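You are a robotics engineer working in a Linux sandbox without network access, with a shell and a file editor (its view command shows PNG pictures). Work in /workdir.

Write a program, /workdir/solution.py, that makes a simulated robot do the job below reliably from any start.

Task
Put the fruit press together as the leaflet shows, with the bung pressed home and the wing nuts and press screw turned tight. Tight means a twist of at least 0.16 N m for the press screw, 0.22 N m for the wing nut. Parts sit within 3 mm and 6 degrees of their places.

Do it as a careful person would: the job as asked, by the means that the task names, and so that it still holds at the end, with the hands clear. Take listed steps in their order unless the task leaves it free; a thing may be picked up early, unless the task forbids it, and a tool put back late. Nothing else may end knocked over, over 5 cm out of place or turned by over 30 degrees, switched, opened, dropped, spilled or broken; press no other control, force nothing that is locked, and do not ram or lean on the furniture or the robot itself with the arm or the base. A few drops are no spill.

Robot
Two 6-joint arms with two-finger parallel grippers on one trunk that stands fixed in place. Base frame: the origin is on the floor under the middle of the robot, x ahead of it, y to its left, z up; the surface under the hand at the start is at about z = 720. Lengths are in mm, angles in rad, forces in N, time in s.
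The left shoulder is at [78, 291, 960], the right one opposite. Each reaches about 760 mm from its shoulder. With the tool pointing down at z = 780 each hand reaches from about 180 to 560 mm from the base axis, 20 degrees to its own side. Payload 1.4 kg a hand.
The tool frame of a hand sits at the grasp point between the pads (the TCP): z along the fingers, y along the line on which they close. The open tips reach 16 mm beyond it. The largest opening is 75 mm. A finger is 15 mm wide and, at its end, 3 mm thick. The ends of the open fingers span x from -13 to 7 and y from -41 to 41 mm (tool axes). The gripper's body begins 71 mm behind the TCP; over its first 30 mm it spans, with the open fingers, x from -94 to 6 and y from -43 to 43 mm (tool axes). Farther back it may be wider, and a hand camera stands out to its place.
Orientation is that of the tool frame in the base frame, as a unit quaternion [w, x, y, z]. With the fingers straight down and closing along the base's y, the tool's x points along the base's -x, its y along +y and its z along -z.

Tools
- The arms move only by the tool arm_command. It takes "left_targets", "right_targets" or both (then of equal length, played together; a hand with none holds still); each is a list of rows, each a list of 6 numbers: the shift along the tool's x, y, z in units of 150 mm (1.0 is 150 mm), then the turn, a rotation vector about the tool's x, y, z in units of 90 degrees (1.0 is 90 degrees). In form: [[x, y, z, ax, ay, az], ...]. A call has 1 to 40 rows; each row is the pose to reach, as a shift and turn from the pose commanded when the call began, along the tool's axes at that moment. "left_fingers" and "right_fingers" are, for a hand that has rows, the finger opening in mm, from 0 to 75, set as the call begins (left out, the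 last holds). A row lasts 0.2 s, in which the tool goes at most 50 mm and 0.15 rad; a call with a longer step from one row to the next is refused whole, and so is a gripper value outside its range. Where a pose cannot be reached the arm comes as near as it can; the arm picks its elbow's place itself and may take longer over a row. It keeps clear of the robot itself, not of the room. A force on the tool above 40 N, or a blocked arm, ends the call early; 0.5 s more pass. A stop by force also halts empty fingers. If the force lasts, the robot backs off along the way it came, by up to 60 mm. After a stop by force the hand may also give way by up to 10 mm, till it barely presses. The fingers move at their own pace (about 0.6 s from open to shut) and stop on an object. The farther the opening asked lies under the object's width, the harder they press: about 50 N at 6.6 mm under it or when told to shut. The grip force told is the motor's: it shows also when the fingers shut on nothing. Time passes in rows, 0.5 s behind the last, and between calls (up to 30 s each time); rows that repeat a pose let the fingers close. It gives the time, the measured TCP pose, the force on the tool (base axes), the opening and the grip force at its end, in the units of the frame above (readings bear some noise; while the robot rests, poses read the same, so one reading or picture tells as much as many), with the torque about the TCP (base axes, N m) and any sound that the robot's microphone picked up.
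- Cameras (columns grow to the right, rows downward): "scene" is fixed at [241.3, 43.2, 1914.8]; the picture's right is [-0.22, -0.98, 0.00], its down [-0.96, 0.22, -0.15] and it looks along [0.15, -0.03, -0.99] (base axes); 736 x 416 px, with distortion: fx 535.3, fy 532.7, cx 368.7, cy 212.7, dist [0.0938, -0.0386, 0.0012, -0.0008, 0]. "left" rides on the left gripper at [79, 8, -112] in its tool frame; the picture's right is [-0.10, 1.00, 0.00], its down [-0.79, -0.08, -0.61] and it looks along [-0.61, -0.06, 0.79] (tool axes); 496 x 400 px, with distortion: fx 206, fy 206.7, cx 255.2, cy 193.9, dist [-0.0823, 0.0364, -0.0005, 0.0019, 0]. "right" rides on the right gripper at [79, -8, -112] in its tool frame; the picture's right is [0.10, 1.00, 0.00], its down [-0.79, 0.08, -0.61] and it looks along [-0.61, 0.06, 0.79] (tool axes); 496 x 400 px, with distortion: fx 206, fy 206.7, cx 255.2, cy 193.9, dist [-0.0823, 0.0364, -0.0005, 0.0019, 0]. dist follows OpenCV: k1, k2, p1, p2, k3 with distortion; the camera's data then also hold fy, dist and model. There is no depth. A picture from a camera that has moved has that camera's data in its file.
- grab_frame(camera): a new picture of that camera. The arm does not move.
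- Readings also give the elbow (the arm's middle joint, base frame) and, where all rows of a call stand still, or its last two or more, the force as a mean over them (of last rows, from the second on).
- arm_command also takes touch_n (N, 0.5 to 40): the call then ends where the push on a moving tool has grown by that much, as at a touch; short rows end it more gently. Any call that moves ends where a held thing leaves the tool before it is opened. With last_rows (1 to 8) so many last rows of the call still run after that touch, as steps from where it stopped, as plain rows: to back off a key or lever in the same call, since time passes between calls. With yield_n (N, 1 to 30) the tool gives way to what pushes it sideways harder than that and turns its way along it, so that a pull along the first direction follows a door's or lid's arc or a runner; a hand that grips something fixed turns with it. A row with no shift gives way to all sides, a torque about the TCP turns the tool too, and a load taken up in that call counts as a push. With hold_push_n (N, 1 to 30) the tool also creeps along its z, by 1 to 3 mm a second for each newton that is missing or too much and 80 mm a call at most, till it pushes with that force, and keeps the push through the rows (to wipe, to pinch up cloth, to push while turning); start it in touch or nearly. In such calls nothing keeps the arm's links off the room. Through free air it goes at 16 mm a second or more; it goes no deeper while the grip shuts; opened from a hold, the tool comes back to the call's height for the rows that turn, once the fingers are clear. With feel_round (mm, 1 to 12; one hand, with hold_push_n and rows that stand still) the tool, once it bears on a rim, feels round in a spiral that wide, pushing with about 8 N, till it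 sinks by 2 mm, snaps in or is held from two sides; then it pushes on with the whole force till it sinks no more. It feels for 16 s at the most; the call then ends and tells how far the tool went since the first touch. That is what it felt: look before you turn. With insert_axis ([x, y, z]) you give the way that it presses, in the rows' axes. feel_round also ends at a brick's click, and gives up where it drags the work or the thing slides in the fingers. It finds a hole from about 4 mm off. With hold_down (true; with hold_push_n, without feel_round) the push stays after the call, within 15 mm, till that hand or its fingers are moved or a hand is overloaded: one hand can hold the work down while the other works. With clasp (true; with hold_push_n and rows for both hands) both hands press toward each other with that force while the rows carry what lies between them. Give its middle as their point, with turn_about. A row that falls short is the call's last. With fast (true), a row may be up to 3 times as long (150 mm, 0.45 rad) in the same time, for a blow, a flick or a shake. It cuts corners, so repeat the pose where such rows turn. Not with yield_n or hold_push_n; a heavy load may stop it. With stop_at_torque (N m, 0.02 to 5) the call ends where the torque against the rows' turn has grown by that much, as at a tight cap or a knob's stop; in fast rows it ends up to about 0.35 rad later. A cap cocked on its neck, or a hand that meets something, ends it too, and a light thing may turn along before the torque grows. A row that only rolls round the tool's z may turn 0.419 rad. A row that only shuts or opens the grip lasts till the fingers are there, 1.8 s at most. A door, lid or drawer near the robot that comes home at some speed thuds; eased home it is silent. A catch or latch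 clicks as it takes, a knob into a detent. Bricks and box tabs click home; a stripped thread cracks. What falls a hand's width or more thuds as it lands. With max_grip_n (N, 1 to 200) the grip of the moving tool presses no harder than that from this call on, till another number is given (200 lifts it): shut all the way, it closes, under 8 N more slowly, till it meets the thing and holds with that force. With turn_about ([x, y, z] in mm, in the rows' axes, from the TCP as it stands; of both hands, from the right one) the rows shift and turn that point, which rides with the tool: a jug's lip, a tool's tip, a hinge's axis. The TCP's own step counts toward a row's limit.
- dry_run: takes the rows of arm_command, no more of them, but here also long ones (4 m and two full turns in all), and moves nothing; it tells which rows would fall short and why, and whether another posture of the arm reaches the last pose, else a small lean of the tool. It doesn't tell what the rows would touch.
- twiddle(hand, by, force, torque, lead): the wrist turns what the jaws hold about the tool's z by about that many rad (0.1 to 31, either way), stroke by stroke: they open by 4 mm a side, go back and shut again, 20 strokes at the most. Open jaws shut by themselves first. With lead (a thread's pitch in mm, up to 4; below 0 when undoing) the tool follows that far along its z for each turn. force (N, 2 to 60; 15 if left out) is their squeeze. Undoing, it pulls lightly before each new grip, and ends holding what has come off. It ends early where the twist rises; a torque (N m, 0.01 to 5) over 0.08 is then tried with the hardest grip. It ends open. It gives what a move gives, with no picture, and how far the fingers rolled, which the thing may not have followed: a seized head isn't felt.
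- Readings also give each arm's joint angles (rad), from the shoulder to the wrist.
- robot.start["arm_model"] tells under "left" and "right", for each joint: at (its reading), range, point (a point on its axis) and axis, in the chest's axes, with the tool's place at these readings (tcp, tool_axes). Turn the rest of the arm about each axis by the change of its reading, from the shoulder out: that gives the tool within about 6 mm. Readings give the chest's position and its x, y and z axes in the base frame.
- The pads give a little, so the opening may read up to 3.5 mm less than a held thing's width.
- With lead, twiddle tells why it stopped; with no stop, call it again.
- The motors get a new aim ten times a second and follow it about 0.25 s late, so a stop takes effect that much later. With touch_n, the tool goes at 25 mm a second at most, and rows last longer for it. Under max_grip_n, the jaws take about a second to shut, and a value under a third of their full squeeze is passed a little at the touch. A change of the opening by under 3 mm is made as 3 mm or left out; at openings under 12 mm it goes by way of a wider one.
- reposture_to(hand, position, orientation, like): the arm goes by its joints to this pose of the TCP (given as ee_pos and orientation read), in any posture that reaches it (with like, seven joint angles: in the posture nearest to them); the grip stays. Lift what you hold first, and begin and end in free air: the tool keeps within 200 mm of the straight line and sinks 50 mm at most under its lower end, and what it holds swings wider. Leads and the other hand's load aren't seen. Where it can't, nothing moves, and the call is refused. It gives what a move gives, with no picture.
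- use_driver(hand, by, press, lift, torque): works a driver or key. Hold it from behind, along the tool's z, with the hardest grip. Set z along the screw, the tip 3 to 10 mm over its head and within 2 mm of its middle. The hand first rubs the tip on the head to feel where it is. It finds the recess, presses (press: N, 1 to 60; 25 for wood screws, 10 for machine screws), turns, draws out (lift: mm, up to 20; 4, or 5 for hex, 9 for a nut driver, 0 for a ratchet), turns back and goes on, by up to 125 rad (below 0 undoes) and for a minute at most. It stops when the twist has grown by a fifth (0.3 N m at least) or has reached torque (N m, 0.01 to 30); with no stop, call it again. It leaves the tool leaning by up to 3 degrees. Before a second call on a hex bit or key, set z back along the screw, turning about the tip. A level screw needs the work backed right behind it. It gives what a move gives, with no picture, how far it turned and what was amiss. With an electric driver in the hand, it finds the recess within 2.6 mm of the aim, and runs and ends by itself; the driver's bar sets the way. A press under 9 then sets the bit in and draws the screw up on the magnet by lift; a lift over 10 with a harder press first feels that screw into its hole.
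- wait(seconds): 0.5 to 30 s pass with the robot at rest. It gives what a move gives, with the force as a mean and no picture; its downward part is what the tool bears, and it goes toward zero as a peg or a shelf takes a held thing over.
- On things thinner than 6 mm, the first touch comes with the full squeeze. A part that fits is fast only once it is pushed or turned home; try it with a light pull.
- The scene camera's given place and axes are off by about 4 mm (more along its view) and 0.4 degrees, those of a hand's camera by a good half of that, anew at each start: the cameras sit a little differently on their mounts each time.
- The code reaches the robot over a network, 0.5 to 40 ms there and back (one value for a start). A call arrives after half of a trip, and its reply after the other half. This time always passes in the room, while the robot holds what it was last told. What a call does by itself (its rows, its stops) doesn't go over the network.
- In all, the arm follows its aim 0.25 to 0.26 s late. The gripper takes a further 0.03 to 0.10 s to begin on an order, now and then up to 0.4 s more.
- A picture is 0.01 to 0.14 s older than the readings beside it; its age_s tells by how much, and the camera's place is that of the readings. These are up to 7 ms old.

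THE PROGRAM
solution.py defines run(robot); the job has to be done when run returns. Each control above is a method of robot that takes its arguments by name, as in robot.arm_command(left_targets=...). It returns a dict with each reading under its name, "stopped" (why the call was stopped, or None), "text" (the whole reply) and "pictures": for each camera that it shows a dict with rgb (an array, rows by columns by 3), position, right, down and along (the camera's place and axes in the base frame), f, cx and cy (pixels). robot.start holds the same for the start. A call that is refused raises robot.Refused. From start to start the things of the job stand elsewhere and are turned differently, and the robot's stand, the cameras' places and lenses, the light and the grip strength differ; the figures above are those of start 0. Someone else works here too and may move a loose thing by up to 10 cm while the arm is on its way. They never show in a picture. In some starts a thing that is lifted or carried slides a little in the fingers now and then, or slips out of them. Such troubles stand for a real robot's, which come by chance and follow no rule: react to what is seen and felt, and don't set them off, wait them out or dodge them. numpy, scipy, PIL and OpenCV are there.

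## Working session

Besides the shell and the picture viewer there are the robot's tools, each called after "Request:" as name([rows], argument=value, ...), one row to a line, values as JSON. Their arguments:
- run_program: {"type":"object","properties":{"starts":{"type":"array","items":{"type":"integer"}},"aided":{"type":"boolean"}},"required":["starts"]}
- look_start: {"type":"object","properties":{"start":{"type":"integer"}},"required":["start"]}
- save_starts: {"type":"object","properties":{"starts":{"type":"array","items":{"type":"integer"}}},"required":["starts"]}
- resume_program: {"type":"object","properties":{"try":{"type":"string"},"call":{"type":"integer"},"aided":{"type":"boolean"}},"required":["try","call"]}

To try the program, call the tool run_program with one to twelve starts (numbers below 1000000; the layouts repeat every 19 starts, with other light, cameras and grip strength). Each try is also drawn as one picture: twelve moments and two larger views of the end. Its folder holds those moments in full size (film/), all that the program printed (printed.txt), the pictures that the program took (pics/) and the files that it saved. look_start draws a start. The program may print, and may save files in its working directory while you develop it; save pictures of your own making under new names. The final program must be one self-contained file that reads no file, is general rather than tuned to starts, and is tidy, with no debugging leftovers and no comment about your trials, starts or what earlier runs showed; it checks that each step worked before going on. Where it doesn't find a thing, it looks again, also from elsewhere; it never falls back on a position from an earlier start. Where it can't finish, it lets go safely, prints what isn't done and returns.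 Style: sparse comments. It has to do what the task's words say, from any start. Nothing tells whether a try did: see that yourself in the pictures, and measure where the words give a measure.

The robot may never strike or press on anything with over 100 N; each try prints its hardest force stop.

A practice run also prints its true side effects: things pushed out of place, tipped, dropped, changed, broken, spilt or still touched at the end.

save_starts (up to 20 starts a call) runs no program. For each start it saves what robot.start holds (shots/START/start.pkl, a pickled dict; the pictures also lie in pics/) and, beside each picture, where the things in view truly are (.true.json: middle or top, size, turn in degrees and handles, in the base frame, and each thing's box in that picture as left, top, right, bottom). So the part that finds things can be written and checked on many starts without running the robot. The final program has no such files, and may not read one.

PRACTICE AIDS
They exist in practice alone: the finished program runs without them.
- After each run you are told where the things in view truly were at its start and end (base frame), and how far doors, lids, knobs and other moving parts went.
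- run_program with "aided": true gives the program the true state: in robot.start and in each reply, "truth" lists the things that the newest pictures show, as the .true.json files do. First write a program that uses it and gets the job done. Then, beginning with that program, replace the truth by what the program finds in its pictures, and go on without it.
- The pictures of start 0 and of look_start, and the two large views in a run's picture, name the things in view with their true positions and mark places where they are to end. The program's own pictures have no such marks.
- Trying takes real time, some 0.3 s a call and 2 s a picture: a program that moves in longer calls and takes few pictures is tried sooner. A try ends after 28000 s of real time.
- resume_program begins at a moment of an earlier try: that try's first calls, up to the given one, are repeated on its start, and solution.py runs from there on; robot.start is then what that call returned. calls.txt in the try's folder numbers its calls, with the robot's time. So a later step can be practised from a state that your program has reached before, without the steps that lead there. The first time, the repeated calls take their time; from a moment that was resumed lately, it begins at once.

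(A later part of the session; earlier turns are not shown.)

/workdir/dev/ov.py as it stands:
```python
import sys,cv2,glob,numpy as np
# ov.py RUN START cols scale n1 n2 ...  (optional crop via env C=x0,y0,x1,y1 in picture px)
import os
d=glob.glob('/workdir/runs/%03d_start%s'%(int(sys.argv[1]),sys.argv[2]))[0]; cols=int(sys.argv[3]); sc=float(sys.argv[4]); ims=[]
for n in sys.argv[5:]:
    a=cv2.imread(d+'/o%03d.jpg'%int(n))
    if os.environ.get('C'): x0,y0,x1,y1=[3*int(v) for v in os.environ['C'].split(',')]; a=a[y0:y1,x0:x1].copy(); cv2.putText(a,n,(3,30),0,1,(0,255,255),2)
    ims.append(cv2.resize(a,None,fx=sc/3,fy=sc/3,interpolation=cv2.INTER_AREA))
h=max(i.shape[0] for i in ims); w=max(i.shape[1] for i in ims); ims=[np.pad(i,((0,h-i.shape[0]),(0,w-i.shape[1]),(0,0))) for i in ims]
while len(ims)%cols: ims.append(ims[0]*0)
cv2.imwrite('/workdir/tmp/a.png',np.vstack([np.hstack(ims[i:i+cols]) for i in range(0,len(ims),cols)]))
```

View /workdir/tmp/a.png

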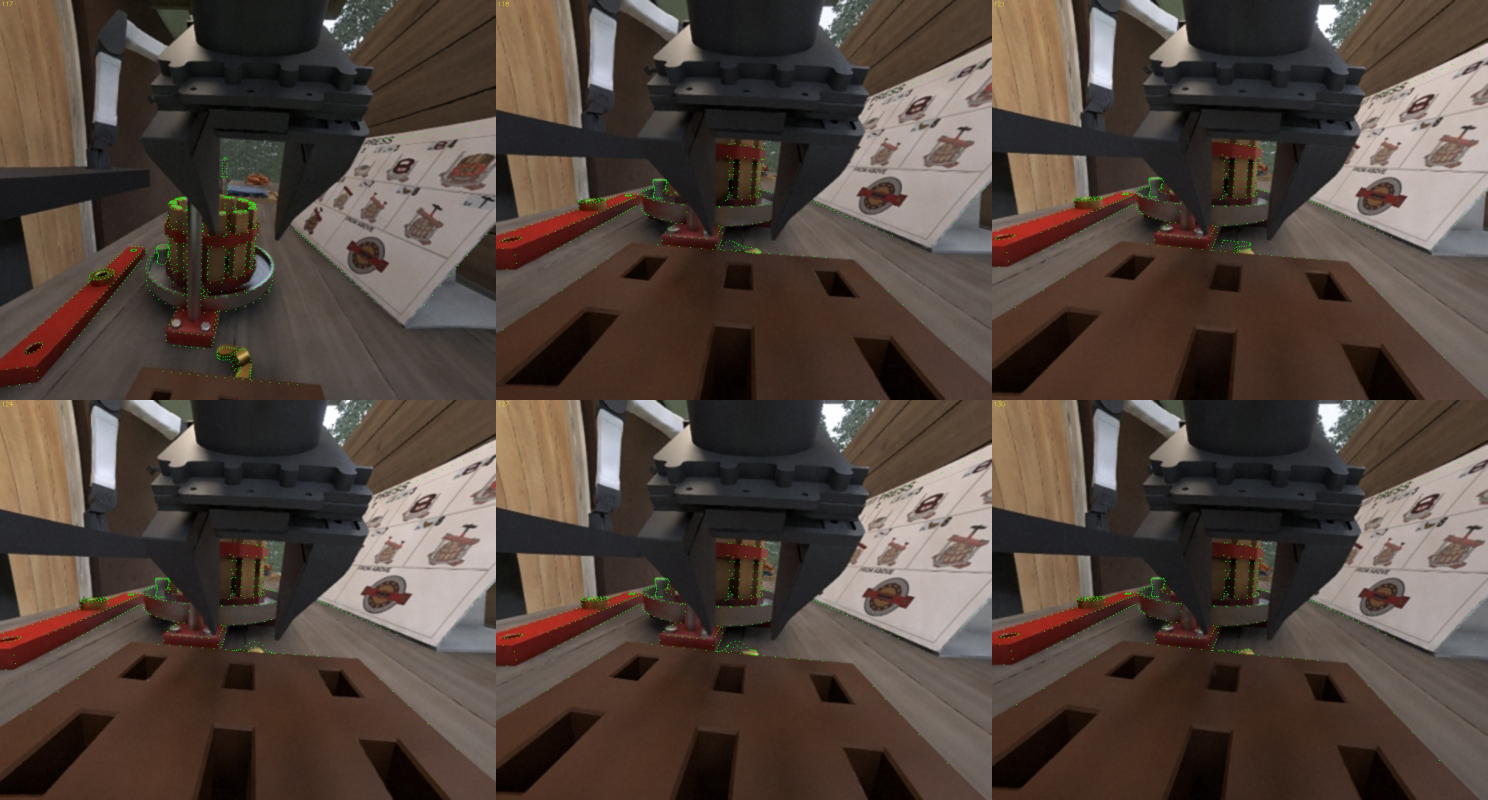

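```bash
cd /workdir; awk -F/ '$1>=560 && $1<=705' runs/069_start65/log.txt | grep -v 'weigh\|alike\| try \|guess\|camera' | cut -c1-200 | head -130
```

```text
562/117 961   in hand [ 0.1  -0.85 -0.79  0.12 -0.54 -0.02] 0.73 0.73 82
564/118 963   in hand [ 0.27  0.01  0.   -0.05 -0.07  0.02] 0.70 0.73 82
564/118 963   off [-1.3  -1.55  0.79]
565/118 964   settled [-0.7  -0.13  0.72]
566/118 966   lower 67.28 [ -0.32  -0.04 -64.78] [ 4.8 -0.8 -0.1]
567/118 968   lower 44.78 [ -0.99   1.33 -44.89] [-0.1 -0.5  0.2]
568/118 969   lower 24.89 [ -0.28   0.65 -23.79] [-0.3 -0.1 -0.6]
569/118 971   lower 3.79 [-0.04  0.2  -2.61] [0.  0.  0.4]
570/118 972   lower -2 [ 1.17 -0.57  1.08] [-1.3  0.5  2.8]
574/119 977 PLACED press ram[494.2 110.1 766.2 yaw -0.1 slant 0.4] [-0.14 -0.08 -0.16 -0.15 -0.33 -0.  ] 0.20 57
574/119 977 PLACED press ram[494.3 110.3 805.5 yaw -0.1 slant 0.3] [-0.03  0.12 39.23  0.11 -0.26  0.  ] 0.24 75
574/119 977   hits 387.28 331.23
574/119 977 FAILED the press ram is not in its place 
575/120 977 FIND? press ram[493.1 108.0 762.8 yaw 9.8 slant 0.5] 0.63
577/121 981 FIND press ram[491.7 109.9 762.6 yaw 6.7 slant 0.0]
577/121 981 plan press ram 2.00 carries 1 left tilts (hd 7 tilt 20) (hd -0 tilt 20) width 29.60 to [494.4 110.1 766.3 yaw -0.1 slant 0.0]
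579/122 986   spot press ram[493.9 110.8 762.6 yaw 6.7 slant 0.0] 0.65 58 0.17
581/123 988   spot press ram[494.4 110.5 762.6 yaw 6.7 slant 0.0] 0.70 56 0.19
584/123 993   at grasp [-0.56 -0.43 -0.76]
585/123 994   gap 28.90 29.60 [-0.74 -0.74 -0.97]
588/124 998   in hand [ 1.12  0.04 -2.85 -0.11 -0.39  0.04] 0.66 0.66 82
590/125 999   in hand [ 0.33  0.02 -0.12 -0.25 -0.09  0.09] 0.63 0.63 82
590/125 999   off [-0.59  0.11 -0.21]
590/125 999   settled [-0.59  0.11 -0.21]
591/125 1002   lower 68.21 [ -0.31   0.6  -68.26] [ 0.5 -1.3 -0.9]
592/125 1003   lower 48.26 [  0.02   0.1  -48.45] [ 0.2 -0.6  0.2]
593/125 1005   lower 28.45 [ -1.65   0.58 -28.88] [-0.1 -0.9  0.5]
594/125 1007   lower 8.88 [-0.89  0.23 -9.16] [-0.4  1.4  0.4]
595/125 1008   lower -2 [-1.77 -0.92  0.65] [ 0.  -0.5 -0.1]
599/126 1012 PLACED press ram[494.1 110.8 765.6 yaw -0.1 slant 0.2] [-0.3   0.6  -0.71 -0.04 -0.16  0.  ] 0.77 57
599/126 1012 PLACED press ram[494.3 110.6 806.4 yaw -0.1 slant 0.6] [-0.01  0.48 40.08  0.13 -0.55 -0.  ] 0.36 77
599/126 1012   hits 490.38 416.83
602/127 1019   ram at [-0.07  1.12 -0.98] 0.90 60 cage [0.14 0.26 0.02] left (hd -120 tilt -5)
602/127 1019 SAVE 15 press ram
602/127 1019 plan wing nut 4.27 carries 1 left tilts (hd -173 tilt -5) (hd -45 tilt 55) width 40 to [360.0 459.9 724.2 yaw 45.0 slant 30.0]
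604/128 1023   spot wing nut[325.6 -101.8 728.9 yaw -83.6 slant 90.0] 0.77 81 0.84
606/129 1026   spot wing nut[325.1 -102.0 729.0 yaw -82.7 slant 90.0] 0.72 77 0.57
609/129 1031   at grasp [-0.7   0.35  1.03]
610/129 1032   on table [-0.11  0.03  2.78] 3.49
612/129 1034   gap 38.60 40 [-2.08  1.1   2.32]
615/130 1042   in hand [ 1.19 -1.    0.38  0.12  0.26  0.03] 0.67 0.69 64
616/130 1045   settled [-0.5  -2.5   0.29]
623/131 1054 FIND wing nut[?]
624/132 1054 FIND? wing nut[471.7 -67.0 763.3 yaw 167.5 slant 125.1] 0.57
627/133 1065 FIND wing nut[523.1 -24.4 758.1 yaw -22.9 slant 90.1]
627/133 1065 plan wing nut 3.16 carries 1 right tilts (hd 67 tilt 50) (hd 135 tilt -20) width 40 to [340.0 -100.1 722.9 yaw 45.0 slant 20.0]
629/134 1070   spot wing nut[519.7 -43.7 758.1 yaw -117.6 slant 90.0] 0.28 79 0.28
629/134 1070 FAILED the wing nut lies otherwise 
630/134 1072 plan wing nut 5.77 carries 2 right tilts (hd 62 tilt 50) (hd 60 tilt 50) width 11 to [349.1 -105.4 728.4 yaw -120.0 slant 90.0]
632/135 1076   spot wing nut[517.8 -42.4 758.1 yaw -117.0 slant 90.0] 0.27 80 0.26
634/136 1078   spot wing nut[517.7 -38.0 758.1 yaw -117.1 slant 90.0] 0.34 73 0.00
638/136 1083   at grasp [0.38 0.36 0.35]
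639/136 1084   gap 0.00 11 [-0.11  0.76 -0.05]
640/136 1085 FAILED the wing nut was missed 
641/136 1088 plan wing nut 6.49 carries 2 right tilts (hd 63 tilt 55) (hd 60 tilt 55) width 11 to [349.1 -105.4 728.4 yaw -120.0 slant 90.0]
643/137 1090   spot wing nut[517.6 -39.3 758.1 yaw -118.1 slant 90.0] 0.23 57 0.08
643/137 1090 FAILED the wing nut is not where it was 
644/138 1090 FIND? wing nut[350.0 458.4 719.9 yaw 50.0 slant 0.0] 0.67
647/139 1100 FIND wing nut[350.8 462.4 719.9 yaw 49.8 slant 0.0]
647/139 1100 SAVE 16 cross beam
647/139 1100 plan wing nut 4.86 carries 1 right tilts (hd 82 tilt 40) (hd 82 tilt 40) width 38.82 to [345.9 -91.5 728.4 yaw -34.5 slant 90.0]
650/140 1109   spot wing nut[525.7 -17.4 728.6 yaw -34.0 slant 90.0] 0.74 79 0.63
652/141 1112   spot wing nut[533.5 -27.5 728.4 yaw 153.5 slant 90.0] 0.50 32 0.51
652/141 1112 FAILED the wing nut lies otherwise 
653/141 1115 plan wing nut 3.93 carries 1 right tilts (hd -22 tilt 20) (hd 23 tilt 20) width 22.72 to [343.3 -110.1 728.4 yaw -161.5 slant 90.0]
655/142 1122   spot wing nut[525.5 -17.0 728.4 yaw -33.8 slant 90.0] 0.71 82 0.76
655/142 1122 FAILED the wing nut lies otherwise 
655/142 1122 plan wing nut 4.92 carries 1 right tilts (hd 82 tilt 40) (hd 82 tilt 40) width 38.95 to [345.8 -91.4 728.4 yaw -33.8 slant 90.0]
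657/143 1130   spot wing nut[525.8 -17.1 728.5 yaw -34.1 slant 90.0] 0.77 79 0.53
659/144 1133   spot wing nut[533.1 -16.4 733.5 yaw -87.9 slant 124.9] 0.42 30 0.25
659/144 1133 FAILED the wing nut lies otherwise 
660/144 1136 plan wing nut 4.05 carries 1 right tilts (hd 105 tilt 40) (hd -30 tilt 40) width 26.63 to [334.1 -106.4 733.5 yaw 137.1 slant 124.9]
662/145 1141   spot wing nut[531.8 -17.0 733.5 yaw -87.4 slant 124.9] 0.11 67 0.38
662/145 1141 FAILED the wing nut is not where it was 
664/146 1142 FIND? wing nut[525.0 -13.0 728.5 yaw -32.3 slant 90.1] 0.57
666/147 1146 FIND wing nut[526.0 -14.0 728.5 yaw -33.7 slant 90.1]
666/147 1146 plan wing nut 4.24 carries 1 right tilts (hd -38 tilt 15) (hd 52 tilt 15) width 22.65 to [331.3 -94.3 728.4 yaw 56.3 slant 90.1]
668/148 1153   spot wing nut[525.3 -17.1 728.5 yaw -33.9 slant 90.1] 0.71 77 0.79
670/149 1156   spot wing nut[525.3 -17.1 728.7 yaw -35.1 slant 90.1] 0.69 80 0.59
676/149 1164   at grasp [ 0.81 -0.51 -2.37]
677/149 1165   on table [-0.39 -0.59  1.15] 2.00
679/149 1169   gap 11.30 22.65 [0.16 0.29 3.19]
687/150 1185 FIND? wing nut[333.6 -91.9 728.4 yaw 50.9 slant 89.9] 0.30
689/151 1188 FIND wing nut[335.0 -91.8 728.4 yaw 49.9 slant 89.9]
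689/151 1188 plan wing nut 4.47 carries 1 right tilts (hd 140 tilt 25) (hd 135 tilt -35) width 40 to [340.0 -100.1 724.2 yaw 45.0 slant 30.0]
691/152 1193   spot wing nut[335.6 -92.5 728.4 yaw 47.6 slant 89.9] 0.49 85 0.50
693/153 1196   spot wing nut[335.5 -93.6 728.5 yaw 48.7 slant 89.9] 0.38 83 0.39
695/153 1199   at grasp [-0.54  0.48  0.67]
696/153 1200   on table [0.4  1.51 3.43] 2.25
698/153 1202   gap 37.80 40 [-0.31  1.83  3.06]
699/153 1204 STOPPED stopped in row 7 (right hand): the held thing left the tool; the commanded pose is now the measured one []
703/153 1208 FAILED the arm was stopped 
705/154 1210 FIND? wing nut[336.4 -104.4 720.1 yaw -11.9 slant 0.0] 0.66
```

```bash
cd /workdir; cat src/g_job.py; awk -F/ '$1>=616 && $1<=628' runs/069_start65/log.txt | cut -c1-200 | head -60
```

```text
# ---------------------------------------------------------------- looking and moving

# Tool place, heading and tilt of the left hand's first looks; the right hand's are their mirror image.
SURVEY = (((340, 400, 1000), 0, 0), ((470, 330, 1010), -25, 22), ((340, 150, 1000), 20, 0),
          ((420, 60, 1010), -15, 28), ((330, 60, 990), -75, 5))
PARK = ((230, 520, 1010), 10, 5)


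class Hands:
    def __init__(self, robot):
        self.robot = robot
        self.left, self.right = self.arms = [Arm(robot, side) for side in ("left", "right")]
        self.left.other, self.right.other = self.right, self.left
        self.scene = Mount(robot.start["pictures"]["scene"])
        self.room = room = Room(self.arms)
        self.planner, self.trying, self.waiting = Planner(room), None, []
        self.base, self.rack, self.cage, self.beam, self.ram, self.strainer, self.block, self.bung, self.leaflet = (
            room.add(make()) for make in
            (make_base, make_rack, make_cage, make_beam, make_ram, make_strainer, make_block, make_bung, make_leaflet))
        stave, nut = make_stave(), make_nut()
        self.staves = [room.add(stave, pocket, self.rack) for pocket in POCKETS]
        self.nuts = [room.add(nut), room.add(nut)]
        self.screw = room.add(make_screw(), pose(rz(90), (0, 0, 4)), self.block)

    def view(self, picture, arm=None):
        mount = arm or self.scene
        q = arm and arm.chain.ik(camera_pose(picture) @ inv(arm.lens)) - TRAIL * arm.slack
        balls = np.vstack([other.balls(other.q, other.gap) for other in self.arms])
        eye = arm.pose @ arm.lens @ nudge(arm.errors[11:]) if arm else mount.camera(q, mount.errors)
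        balls = np.c_[carry(inv(eye), balls[:, :3]), balls[:, 3] + (1.5 if arm else 8)]
        return View(picture, mount, q, balls[np.linalg.norm(balls[:, :3], axis=1) > balls[:, 3] + 25])

    def snap(self, arm=None):
        name = arm.side if arm else "scene"
        return self.view(self.robot.grab_frame(camera=name)["pictures"][name], arm)

    def look(self, arm, at=None):
        """A picture by the hand's camera. Laid over the press and the thing, it corrects the hand's place."""
        room, view = self.room, self.snap(arm)
        if at is None:
            return view
        given, place, before, results = view.pose, at.local, at.pose, []
        seated = at.rides(self.base)
        loose = spread(0.7, 0.7, 0.2, az=0.6) if seated else spread(2, 2, 0.2, az=150 / at.part.size)
        movers = {} if at is self.base else {at: loose}
        press = room.family(self.base)
        shown = list(dict.fromkeys(press + room.family(at)))
        for coarse in (False, True):
            view.pose, at.local = given, place
            if coarse and seated:
                room.swivel(view, shown, 1.5)
            elif coarse:
                room.choose([view], at, pose(p=grid(span(5, 1), span(5, 1), span(2, 1))) @ before, 1.0)
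                level = shift(z=before[2, 3] - at.pose[2, 3])
                view.pose = level @ view.pose
                at.put(level @ at.pose, at.holder)
            room.adjust([view], movers, press, reaches=(3.5, 2.5, 1.5))
            results.append((np.prod(room.agreement([view], *shown)), view.pose, at.local))
        _, view.pose, at.local = max(results, key=lambda result: result[0])
        if seated:
            view.pose, at.local = before @ inv(at.pose) @ view.pose, place
        arm.correction = view.pose @ inv(given) @ arm.correction
        dbg("  camera", (arm.pose - inv(arm.correction) @ arm.pose)[:3, 3], np.degrees(angle_axis(arm.correction[:3, :3])), results[0][0], results[1][0], movers and at)
        return view

    def posture(self, arm, place, yaw, tilt):
        return arm.chain.ik(pose(pointing(arm.sign * yaw, tilt), np.multiply(place, [1, arm.sign, 1])))

    def park(self, arm):
        q = self.posture(arm, *PARK)
        if np.abs(arm.q - q).max() > 0.1:
            arm.sweep(self.planner.route(arm, q, arm.gap))

    def travel(self, arm, q, fingers=None):
        if arm.margin(q) < -0.05:
            raise Failed("the place is out of reach")
        self.park(arm.other)
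        arm.correction = np.eye(4)
        arm.sweep(self.planner.route(arm, q, max(arm.gap, fingers or 0)), fingers=fingers, rest=2)

    def find_lens(self, arm, shots):
        """Learns how the camera sits on the hand from where it shows the open fingers."""
        room, views = Room([]), [copy.copy(view) for view in shots]
        fingers = room.add(make_fingers(), np.eye(4))
        for view in views:
            view.pose, view.balls = arm.lens, view.balls[:0]
        room.choose(views, fingers, pose(p=grid(span(7, 1), span(7, 1), span(12, 2)) @ arm.lens[:3, :3].T), 1.0)
        room.adjust(views, {fingers: spread(3, 3, 3)}, reaches=(2.5, 1.5, 1.5))
        dbg("lens", arm, offset(inv(fingers.pose @ arm.lens) @ arm.lens)[:3], *room.agreement(views, fingers))
        if room.agreement(views, fingers)[0] > 0.6:
            left = spread_about(inv(arm.lens), np.eye(4), x=0.35, y=0.35, z=0.35, ax=0.18, ay=0.18, az=0.18)
            arm.errors[11:], arm.doubt[11:, 11:] = offset(inv(fingers.pose @ arm.lens) @ arm.lens), left @ left.T

    def tour(self, arm, lean):
        """Pictures of the whole table by the hand's camera."""
        shots = []
        for place, yaw, tilt in SURVEY:
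            arm.sweep([self.posture(arm, place, yaw + lean, tilt + abs(lean) / 2)], fingers=75, rest=2)
            shots.append(self.snap(arm))
        self.find_lens(arm, shots)
        arm.tone = np.median([view.table_tone() for view in shots], 0) - 0.1
        arm.sweep([self.posture(arm, (380, 300, 1030), 0, 15), self.posture(arm, *PARK)])
        return shots

    def survey(self):
        """Finds all things, and with them the errors of the arms and cameras."""
        room = self.room
        views = [self.view(self.robot.start["pictures"]["scene"])]
        for arm in self.arms:
            arm.sweep([self.posture(arm, *PARK)])
        views.append(self.snap())
        self.scene.tone = views[-1].table_tone()
        large = [self.base, self.rack, self.cage, self.beam, self.ram, self.strainer, self.block]
        for lean in (0, 20, -20):
            shots = {arm: self.tour(arm, lean) for arm in self.arms}
            for least in (0.42, 0.42, 0.36, 0.3):
                for thing in large:
                    if not thing.found:
                        room.search(views, thing, least=least)
                for arm in self.arms:
                    views += self.align(arm, shots[arm], views, [thing for thing in large if thing.found])
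                if all(thing.found for thing in large) and (least < 0.4 or not any(shots.values())):
                    break
            if self.base.found and all(arm.aligned for arm in self.arms):
                break
        else:
            raise Failed("the press was not found")
        x, y, yaw = grid(span(7, 1.2), span(7, 1.2), span(3, 1)).T
        room.choose(views, self.base, self.base.pose @ pose(rz(yaw), np.c_[x, y, 0 * x]), 1.0)
        room.area = WORK_AREA[:2] + around(self.base.middle, 510)[2:]
        self.find_leaflet(views)
        for thing in large:
            if thing is not self.base and not (thing.found and room.search(views, thing, around(thing.middle, 75))):
                room.search(views, thing)
        self.calibrate(views, [thing for thing in large if thing.found])
        sides = [self.base.pose @ pose(rz(yaw)) for yaw in (0, 180)]
        self.base.put(min(sides, key=lambda M: room.shade(views, carry(M, [DRAIN, 0, FLOOR - 2]))))
        for thing in (*self.nuts, self.bung):
            room.search(views, thing, least=0.33)
        dbg("SURVEY", self)
        with contextlib.suppress(Failed):
            self.find(views)

    def find_leaflet(self, views):
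        middle = self.base.pose[:2, 3] + [190, 150]
        self.leaflet.put(on_table(*middle))
        for half, step, blur in (((130, 260, 18), (14, 14, 4.5), 3.0), ((14, 14, 4), (3, 3, 1), 1.0)):
            x, y, yaw = grid(*map(span, half, step)).T
            poses = self.leaflet.pose @ pose(rz(yaw), np.c_[x, y, 0 * x])
            self.room.choose(self.room.best_views(views, carry(self.leaflet.pose, [50, 0, 110]), 20, 2) + views[1:2],
                             self.leaflet, poses, blur)
        self.room.adjust(views, {self.leaflet: spread(5, 5, az=2)})
        dbg("leaflet", self.leaflet, self.room.agreement(views, self.leaflet))

    def align(self, arm, shots, views, things):
        """Takes from shots those that can be laid over the things, and returns them."""
        room, good, merits = self.room, [], {}
        marks = [member for thing in things for member in room.family(thing)]
        for view in sorted(shots, key=lambda view: -len(room.outline(view, marks)[0])):
            guide = good or [other for other in views if other.mount is arm]
            errors, doubt = arm.errors, arm.doubt
            if guide:
                room.adjust(guide, {}, marks, reaches=(1.5,), learn=True)
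            view.pose = arm.camera(view.q, arm.errors)
            arm.errors, arm.doubt = errors, doubt
            room.swivel(view, marks, 3.5 if guide else 8.0)
            room.adjust([view], {}, marks, reaches=(5, 4, 3, 2))
            fits, counts = np.transpose([room.agreement([view], thing) for thing in things])
            merits[view] = fits @ counts / (counts.sum() + 30)
            dbg("  align", arm.side, merits[view], fits, counts)
            good = [other for other in merits if merits[other] > max(0.42, 0.8 * max(merits.values()))]
        shots[:] = [view for view in shots if view not in good]
        arm.aligned |= bool(good)
        if arm.aligned:
            room.adjust(views + good, {thing: spread(5, 5, 0.3, az=2) for thing in things}, marks)
        return good

    def calibrate(self, views, things):
        """Fits things, arms and cameras to the views. Those that fit badly are laid over anew, or left out."""
        room, movers = self.room, {thing: spread(5, 5, 0.3, az=2) for thing in things}
        for again in (True, False):
            room.adjust(views, movers, things, reaches=(4, 3, 2, 1.5))
            for arm in self.arms:
                fits = {view: room.agreement([view], *things)[0] for view in views if view.mount is arm}
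                poor = [view for view in fits if fits[view] < 0.7 * max(fits.values())]
                dbg("  fits", arm, np.array(list(fits.values())), len(poor))
                views[:] = [view for view in views if view not in poor]
                if poor and again:
                    views += self.align(arm, poor, views, things)
        room.adjust(views, movers, reaches=(3, 2, 2, 1.5), learn=True)

    def vantage(self, point, distances, apart_from=None, arms=None):
        """Takes a hand to where its camera sees the point well, and returns that arm."""
        options, probes = [], point + np.r_[at_height(ngon(12, 5), 3), [6 * UP]]
        things = [thing for thing in self.room.known() if np.linalg.norm(thing.middle - point) > 5]
        yaw, tilt, distance = grid(np.arange(-160, 161, 20), np.arange(-45, 46, 10), distances).T
        for arm in arms or self.arms:
            tools = pose(pointing(yaw, tilt), point) @ pose(p=-arm.lens[:3, 3] - np.outer(distance, [-0.25, 0, 0.97]))
            stack = arm.solve(tools, exact=False)
            cost = distance / 60 + np.abs(tilt + 10) / 30 + 0.2 * np.abs(stack - arm.q).sum(1)
            usable = arm.margin(stack) > 0.22
            options += [(price, arm, q, eye) for price, q, eye in zip(cost[usable], stack[usable], carry(tools[usable], [arm.lens[:3, 3]])[:, 0])]
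        options = [(price + 1.5 * self.room.hidden(eye, probes, things).sum(), arm, q) for price, arm, q, eye in options
                   if apart_from is None or np.linalg.norm(eye - apart_from) > 80]
        for price, arm, q in sorted(options, key=lambda option: option[0]):
            if price < 11 and self.planner.clearance(arm, q, arm.gap) > 20:
                self.travel(arm, q)
                return arm
        return None

    def lost(self):
        """The things without a place that have not been looked for since."""
        return [thing for thing in self.room.things if thing.local is None and not thing.sought]

    def need(self, thing):
        if not thing.found:
            raise Failed(f"the {thing.part.name} was not found")

    def find(self, earlier=()):
        """Looks for the things without a place, from one side after another. Doubtful finds are the last resort."""
        refuted, doubtful = [], []
        for view in self.lookouts(earlier) if self.lost() else ():
            for thing in self.lost():
                if self.discover(view, thing, refuted):
                    place, merit = thing.middle, self.room.merit([view], thing)
                    dbg("FIND?", thing, merit)
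                    borne_out = self.confirm(view, thing)
                    if borne_out is None and place[0] > WORK_AREA[0]:
                        doubtful.append((merit, thing, thing.local, thing.holder))
                    if not borne_out:
                        refuted.append(place)
                        thing.local = thing.holder = None
                dbg("FIND", thing)
            dbg_view(self.room, view)
            if not self.lost():
                return
        for _, thing, local, holder in sorted(doubtful, key=lambda find: -find[0]):
            if thing.local is None:
                thing.local, thing.holder = local, holder
        for thing in self.lost():
            thing.sought = True

    def discover(self, view, thing, refuted):
        """Looks for a thing in a picture: in its last place, close by, anywhere on the table, and on other things."""
        room = self.room
        if thing.last_seen is None:
            return room.search([view], thing, WORK_AREA, TABLE, 0.45, refuted)
        thing.local, thing.holder = thing.last_place
        if thing.found and any(np.linalg.norm(thing.middle - place) < 5 for place in refuted):
            thing.local = thing.holder = None
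        if thing.found and thing.holder:
            if thing.part.pitch:
                room.choose([view], thing, thing.pose @ pose(rz(np.arange(0, 180, 5))), 1.0)
            room.adjust([view], {thing: spread(2, 2, 1, az=2)})
            if thing.part.broad and room.agreement([view], thing)[1] > 70:
                room.grope([view], thing)
            if room.evidence(view, thing, 0) > 0.55:
                return True
            thing.local = thing.holder = None
        if any(room.search([view], thing, area, TABLE, least, refuted)
               for area, least in ((around(thing.last_seen, 140), 0.36), (WORK_AREA, 0.45))):
            return True
        if not thing.part.slim:
            return room.search([view], thing, around(thing.last_seen, 140), TABLE + 18, 0.5, refuted, askew=True)
        ledges = [(self.base, FLOOR, 85), (self.rack, 29, 85), (self.beam, 15.5, 115)]
        for ledge, height, half in ledges[:3 if thing.part.small else 1]:
            if ledge.found and ledge is not thing:
                level = ledge.pose[2, 3] + height
                if room.search([view], thing, around(ledge.middle, half), level, 0.45, refuted):
                    if room.room_at(np.r_[thing.middle[:2], level - 3], [ledge]) < 0:
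                        return True
                    thing.local = None
        return False

    def confirm(self, view, thing):
        """Tells whether a second, closer look bears out a thing that was found; None if there can be no such look."""
        arm = self.vantage(thing.middle, np.array([140, 190, 250, 310]) + thing.part.size, view.eye)
        if arm is None:
            return None
        view = self.look(arm, thing.holder)
        dbg_view(self.room, view)
        if thing.holder:
            return self.room.evidence(view, thing) > 0.4
        return self.room.reconsider(view, thing, 0.33)

    def lookouts(self, earlier):
        """Pictures from where the hands are, from above, and then of what is still unseen of the table."""
        room, (x0, x1, y0, y1) = self.room, self.room.area
        cells = at_height(grid(np.arange(x0 + 40, x1, 15), np.arange(y0 + 30, y1, 15)), TABLE + 10)
        cells[np.linalg.norm((cells - self.base.middle)[:, :2], axis=1) < 90, 2] += FLOOR
        cells = cells[room.clearance(np.c_[cells, 0 * cells[:, 0]][:, None], room.known(), floor=False) > 6]
        wanted = np.ones(len(cells))
        for thing in self.lost():
            if thing.last_seen is not None:
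                wanted += 30 * np.exp(-(np.linalg.norm((cells - thing.last_seen)[:, :2], axis=1) / 130) ** 4)
        near = np.linalg.norm(cells[:, None] - cells, axis=2) < 60

        def seen(view):
            wanted[(np.linalg.norm(cells - view.eye, axis=1) < 480) & ~room.covered(view, cells)] *= 0.25
            return view

        for view in earlier:
            seen(view)
        for arm in [] if earlier else sorted(self.arms, key=lambda arm: arm.pose[2, 3]) + [None]:
            yield self.look(arm)
        for _ in range(16):
            centre = np.argmax(wanted * (near @ wanted))
            wanted[centre] = 0
            arm = self.vantage(cells[centre], (200, 260, 330))
            if arm:
                yield seen(self.look(arm))
            else:
                wanted[near[centre]] *= 0.5
616/130 1045   settled [-0.5  -2.5   0.29]
623/131 1054 FIND wing nut[?]
624/132 1054   alike [ 10.13  11.48   4.49   7.33  -9.04 -10.69]
624/132 1054   try wing nut[486.8 -67.3 749.7 yaw 99.2 slant 0.0] 0.23
624/132 1054   alike [19.81 19.5   1.57 18.37]
624/132 1054   try wing nut[491.1 -58.8 758.1 yaw -30.1 slant 90.0] 0.37
624/132 1054   alike [17.16 16.86  3.8  10.56]
624/132 1054   try wing nut[454.3 -74.0 758.1 yaw -87.7 slant 90.0] 0.22
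624/132 1054   alike [38.29 38.88]
624/132 1054   try wing nut[471.7 -67.0 763.3 yaw 167.5 slant 125.1] 0.58
624/132 1054   alike [4.78 6.58]
624/132 1054   try wing nut[445.9 -79.0 763.3 yaw 133.1 slant 125.0] 0.16
624/132 1054 FIND? wing nut[471.7 -67.0 763.3 yaw 167.5 slant 125.1] 0.57
627/133 1065   alike [-14.86 -12.03]
627/133 1065   try wing nut[470.3 -61.1 763.3 yaw 168.0 slant 125.1] 0.07
627/133 1065   alike [21.5  18.06  6.55  9.13]
627/133 1065   try wing nut[520.6 -12.1 758.1 yaw -74.8 slant 90.0] 0.42
627/133 1065   alike [17.29 25.    3.09  9.07  7.78  0.73]
627/133 1065   try wing nut[512.0 -27.3 749.7 yaw -5.7 slant 0.0] 0.34
627/133 1065   alike [7.46 5.19]
627/133 1065   try wing nut[513.5 -16.8 763.3 yaw -136.0 slant 125.0] 0.15
627/133 1065   alike [25.11 30.67 15.91 22.14]
627/133 1065   try wing nut[523.1 -24.4 758.1 yaw -22.9 slant 90.1] 0.43
627/133 1065 FIND wing nut[523.1 -24.4 758.1 yaw -22.9 slant 90.1]
627/133 1065 plan wing nut 3.16 carries 1 right tilts (hd 67 tilt 50) (hd 135 tilt -20) width 40 to [340.0 -100.1 722.9 yaw 45.0 slant 20.0]
```

```bash
cd /workdir/dev; ls ../runs/069_start65/ | grep 'o1[1-4]' | tr '\n' ' '; python3 ov.py 069 65 3 1 119 126 131 133 134 141
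```

```text
o110.jpg o111.jpg o112.jpg o113.jpg o114.jpg o115.jpg o116.jpg o117.jpg o118.jpg o119.jpg o121.jpg o122.jpg o123.jpg o124.jpg o125.jpg o126.jpg o127.jpg o128.jpg o129.jpg o130.jpg o131.jpg o133.jpg o134.jpg o135.jpg o136.jpg o137.jpg o139.jpg o140.jpg o141.jpg o142.jpg o143.jpg o144.jpg o145.jpg o147.jpg o148.jpg o149.jpg 
```

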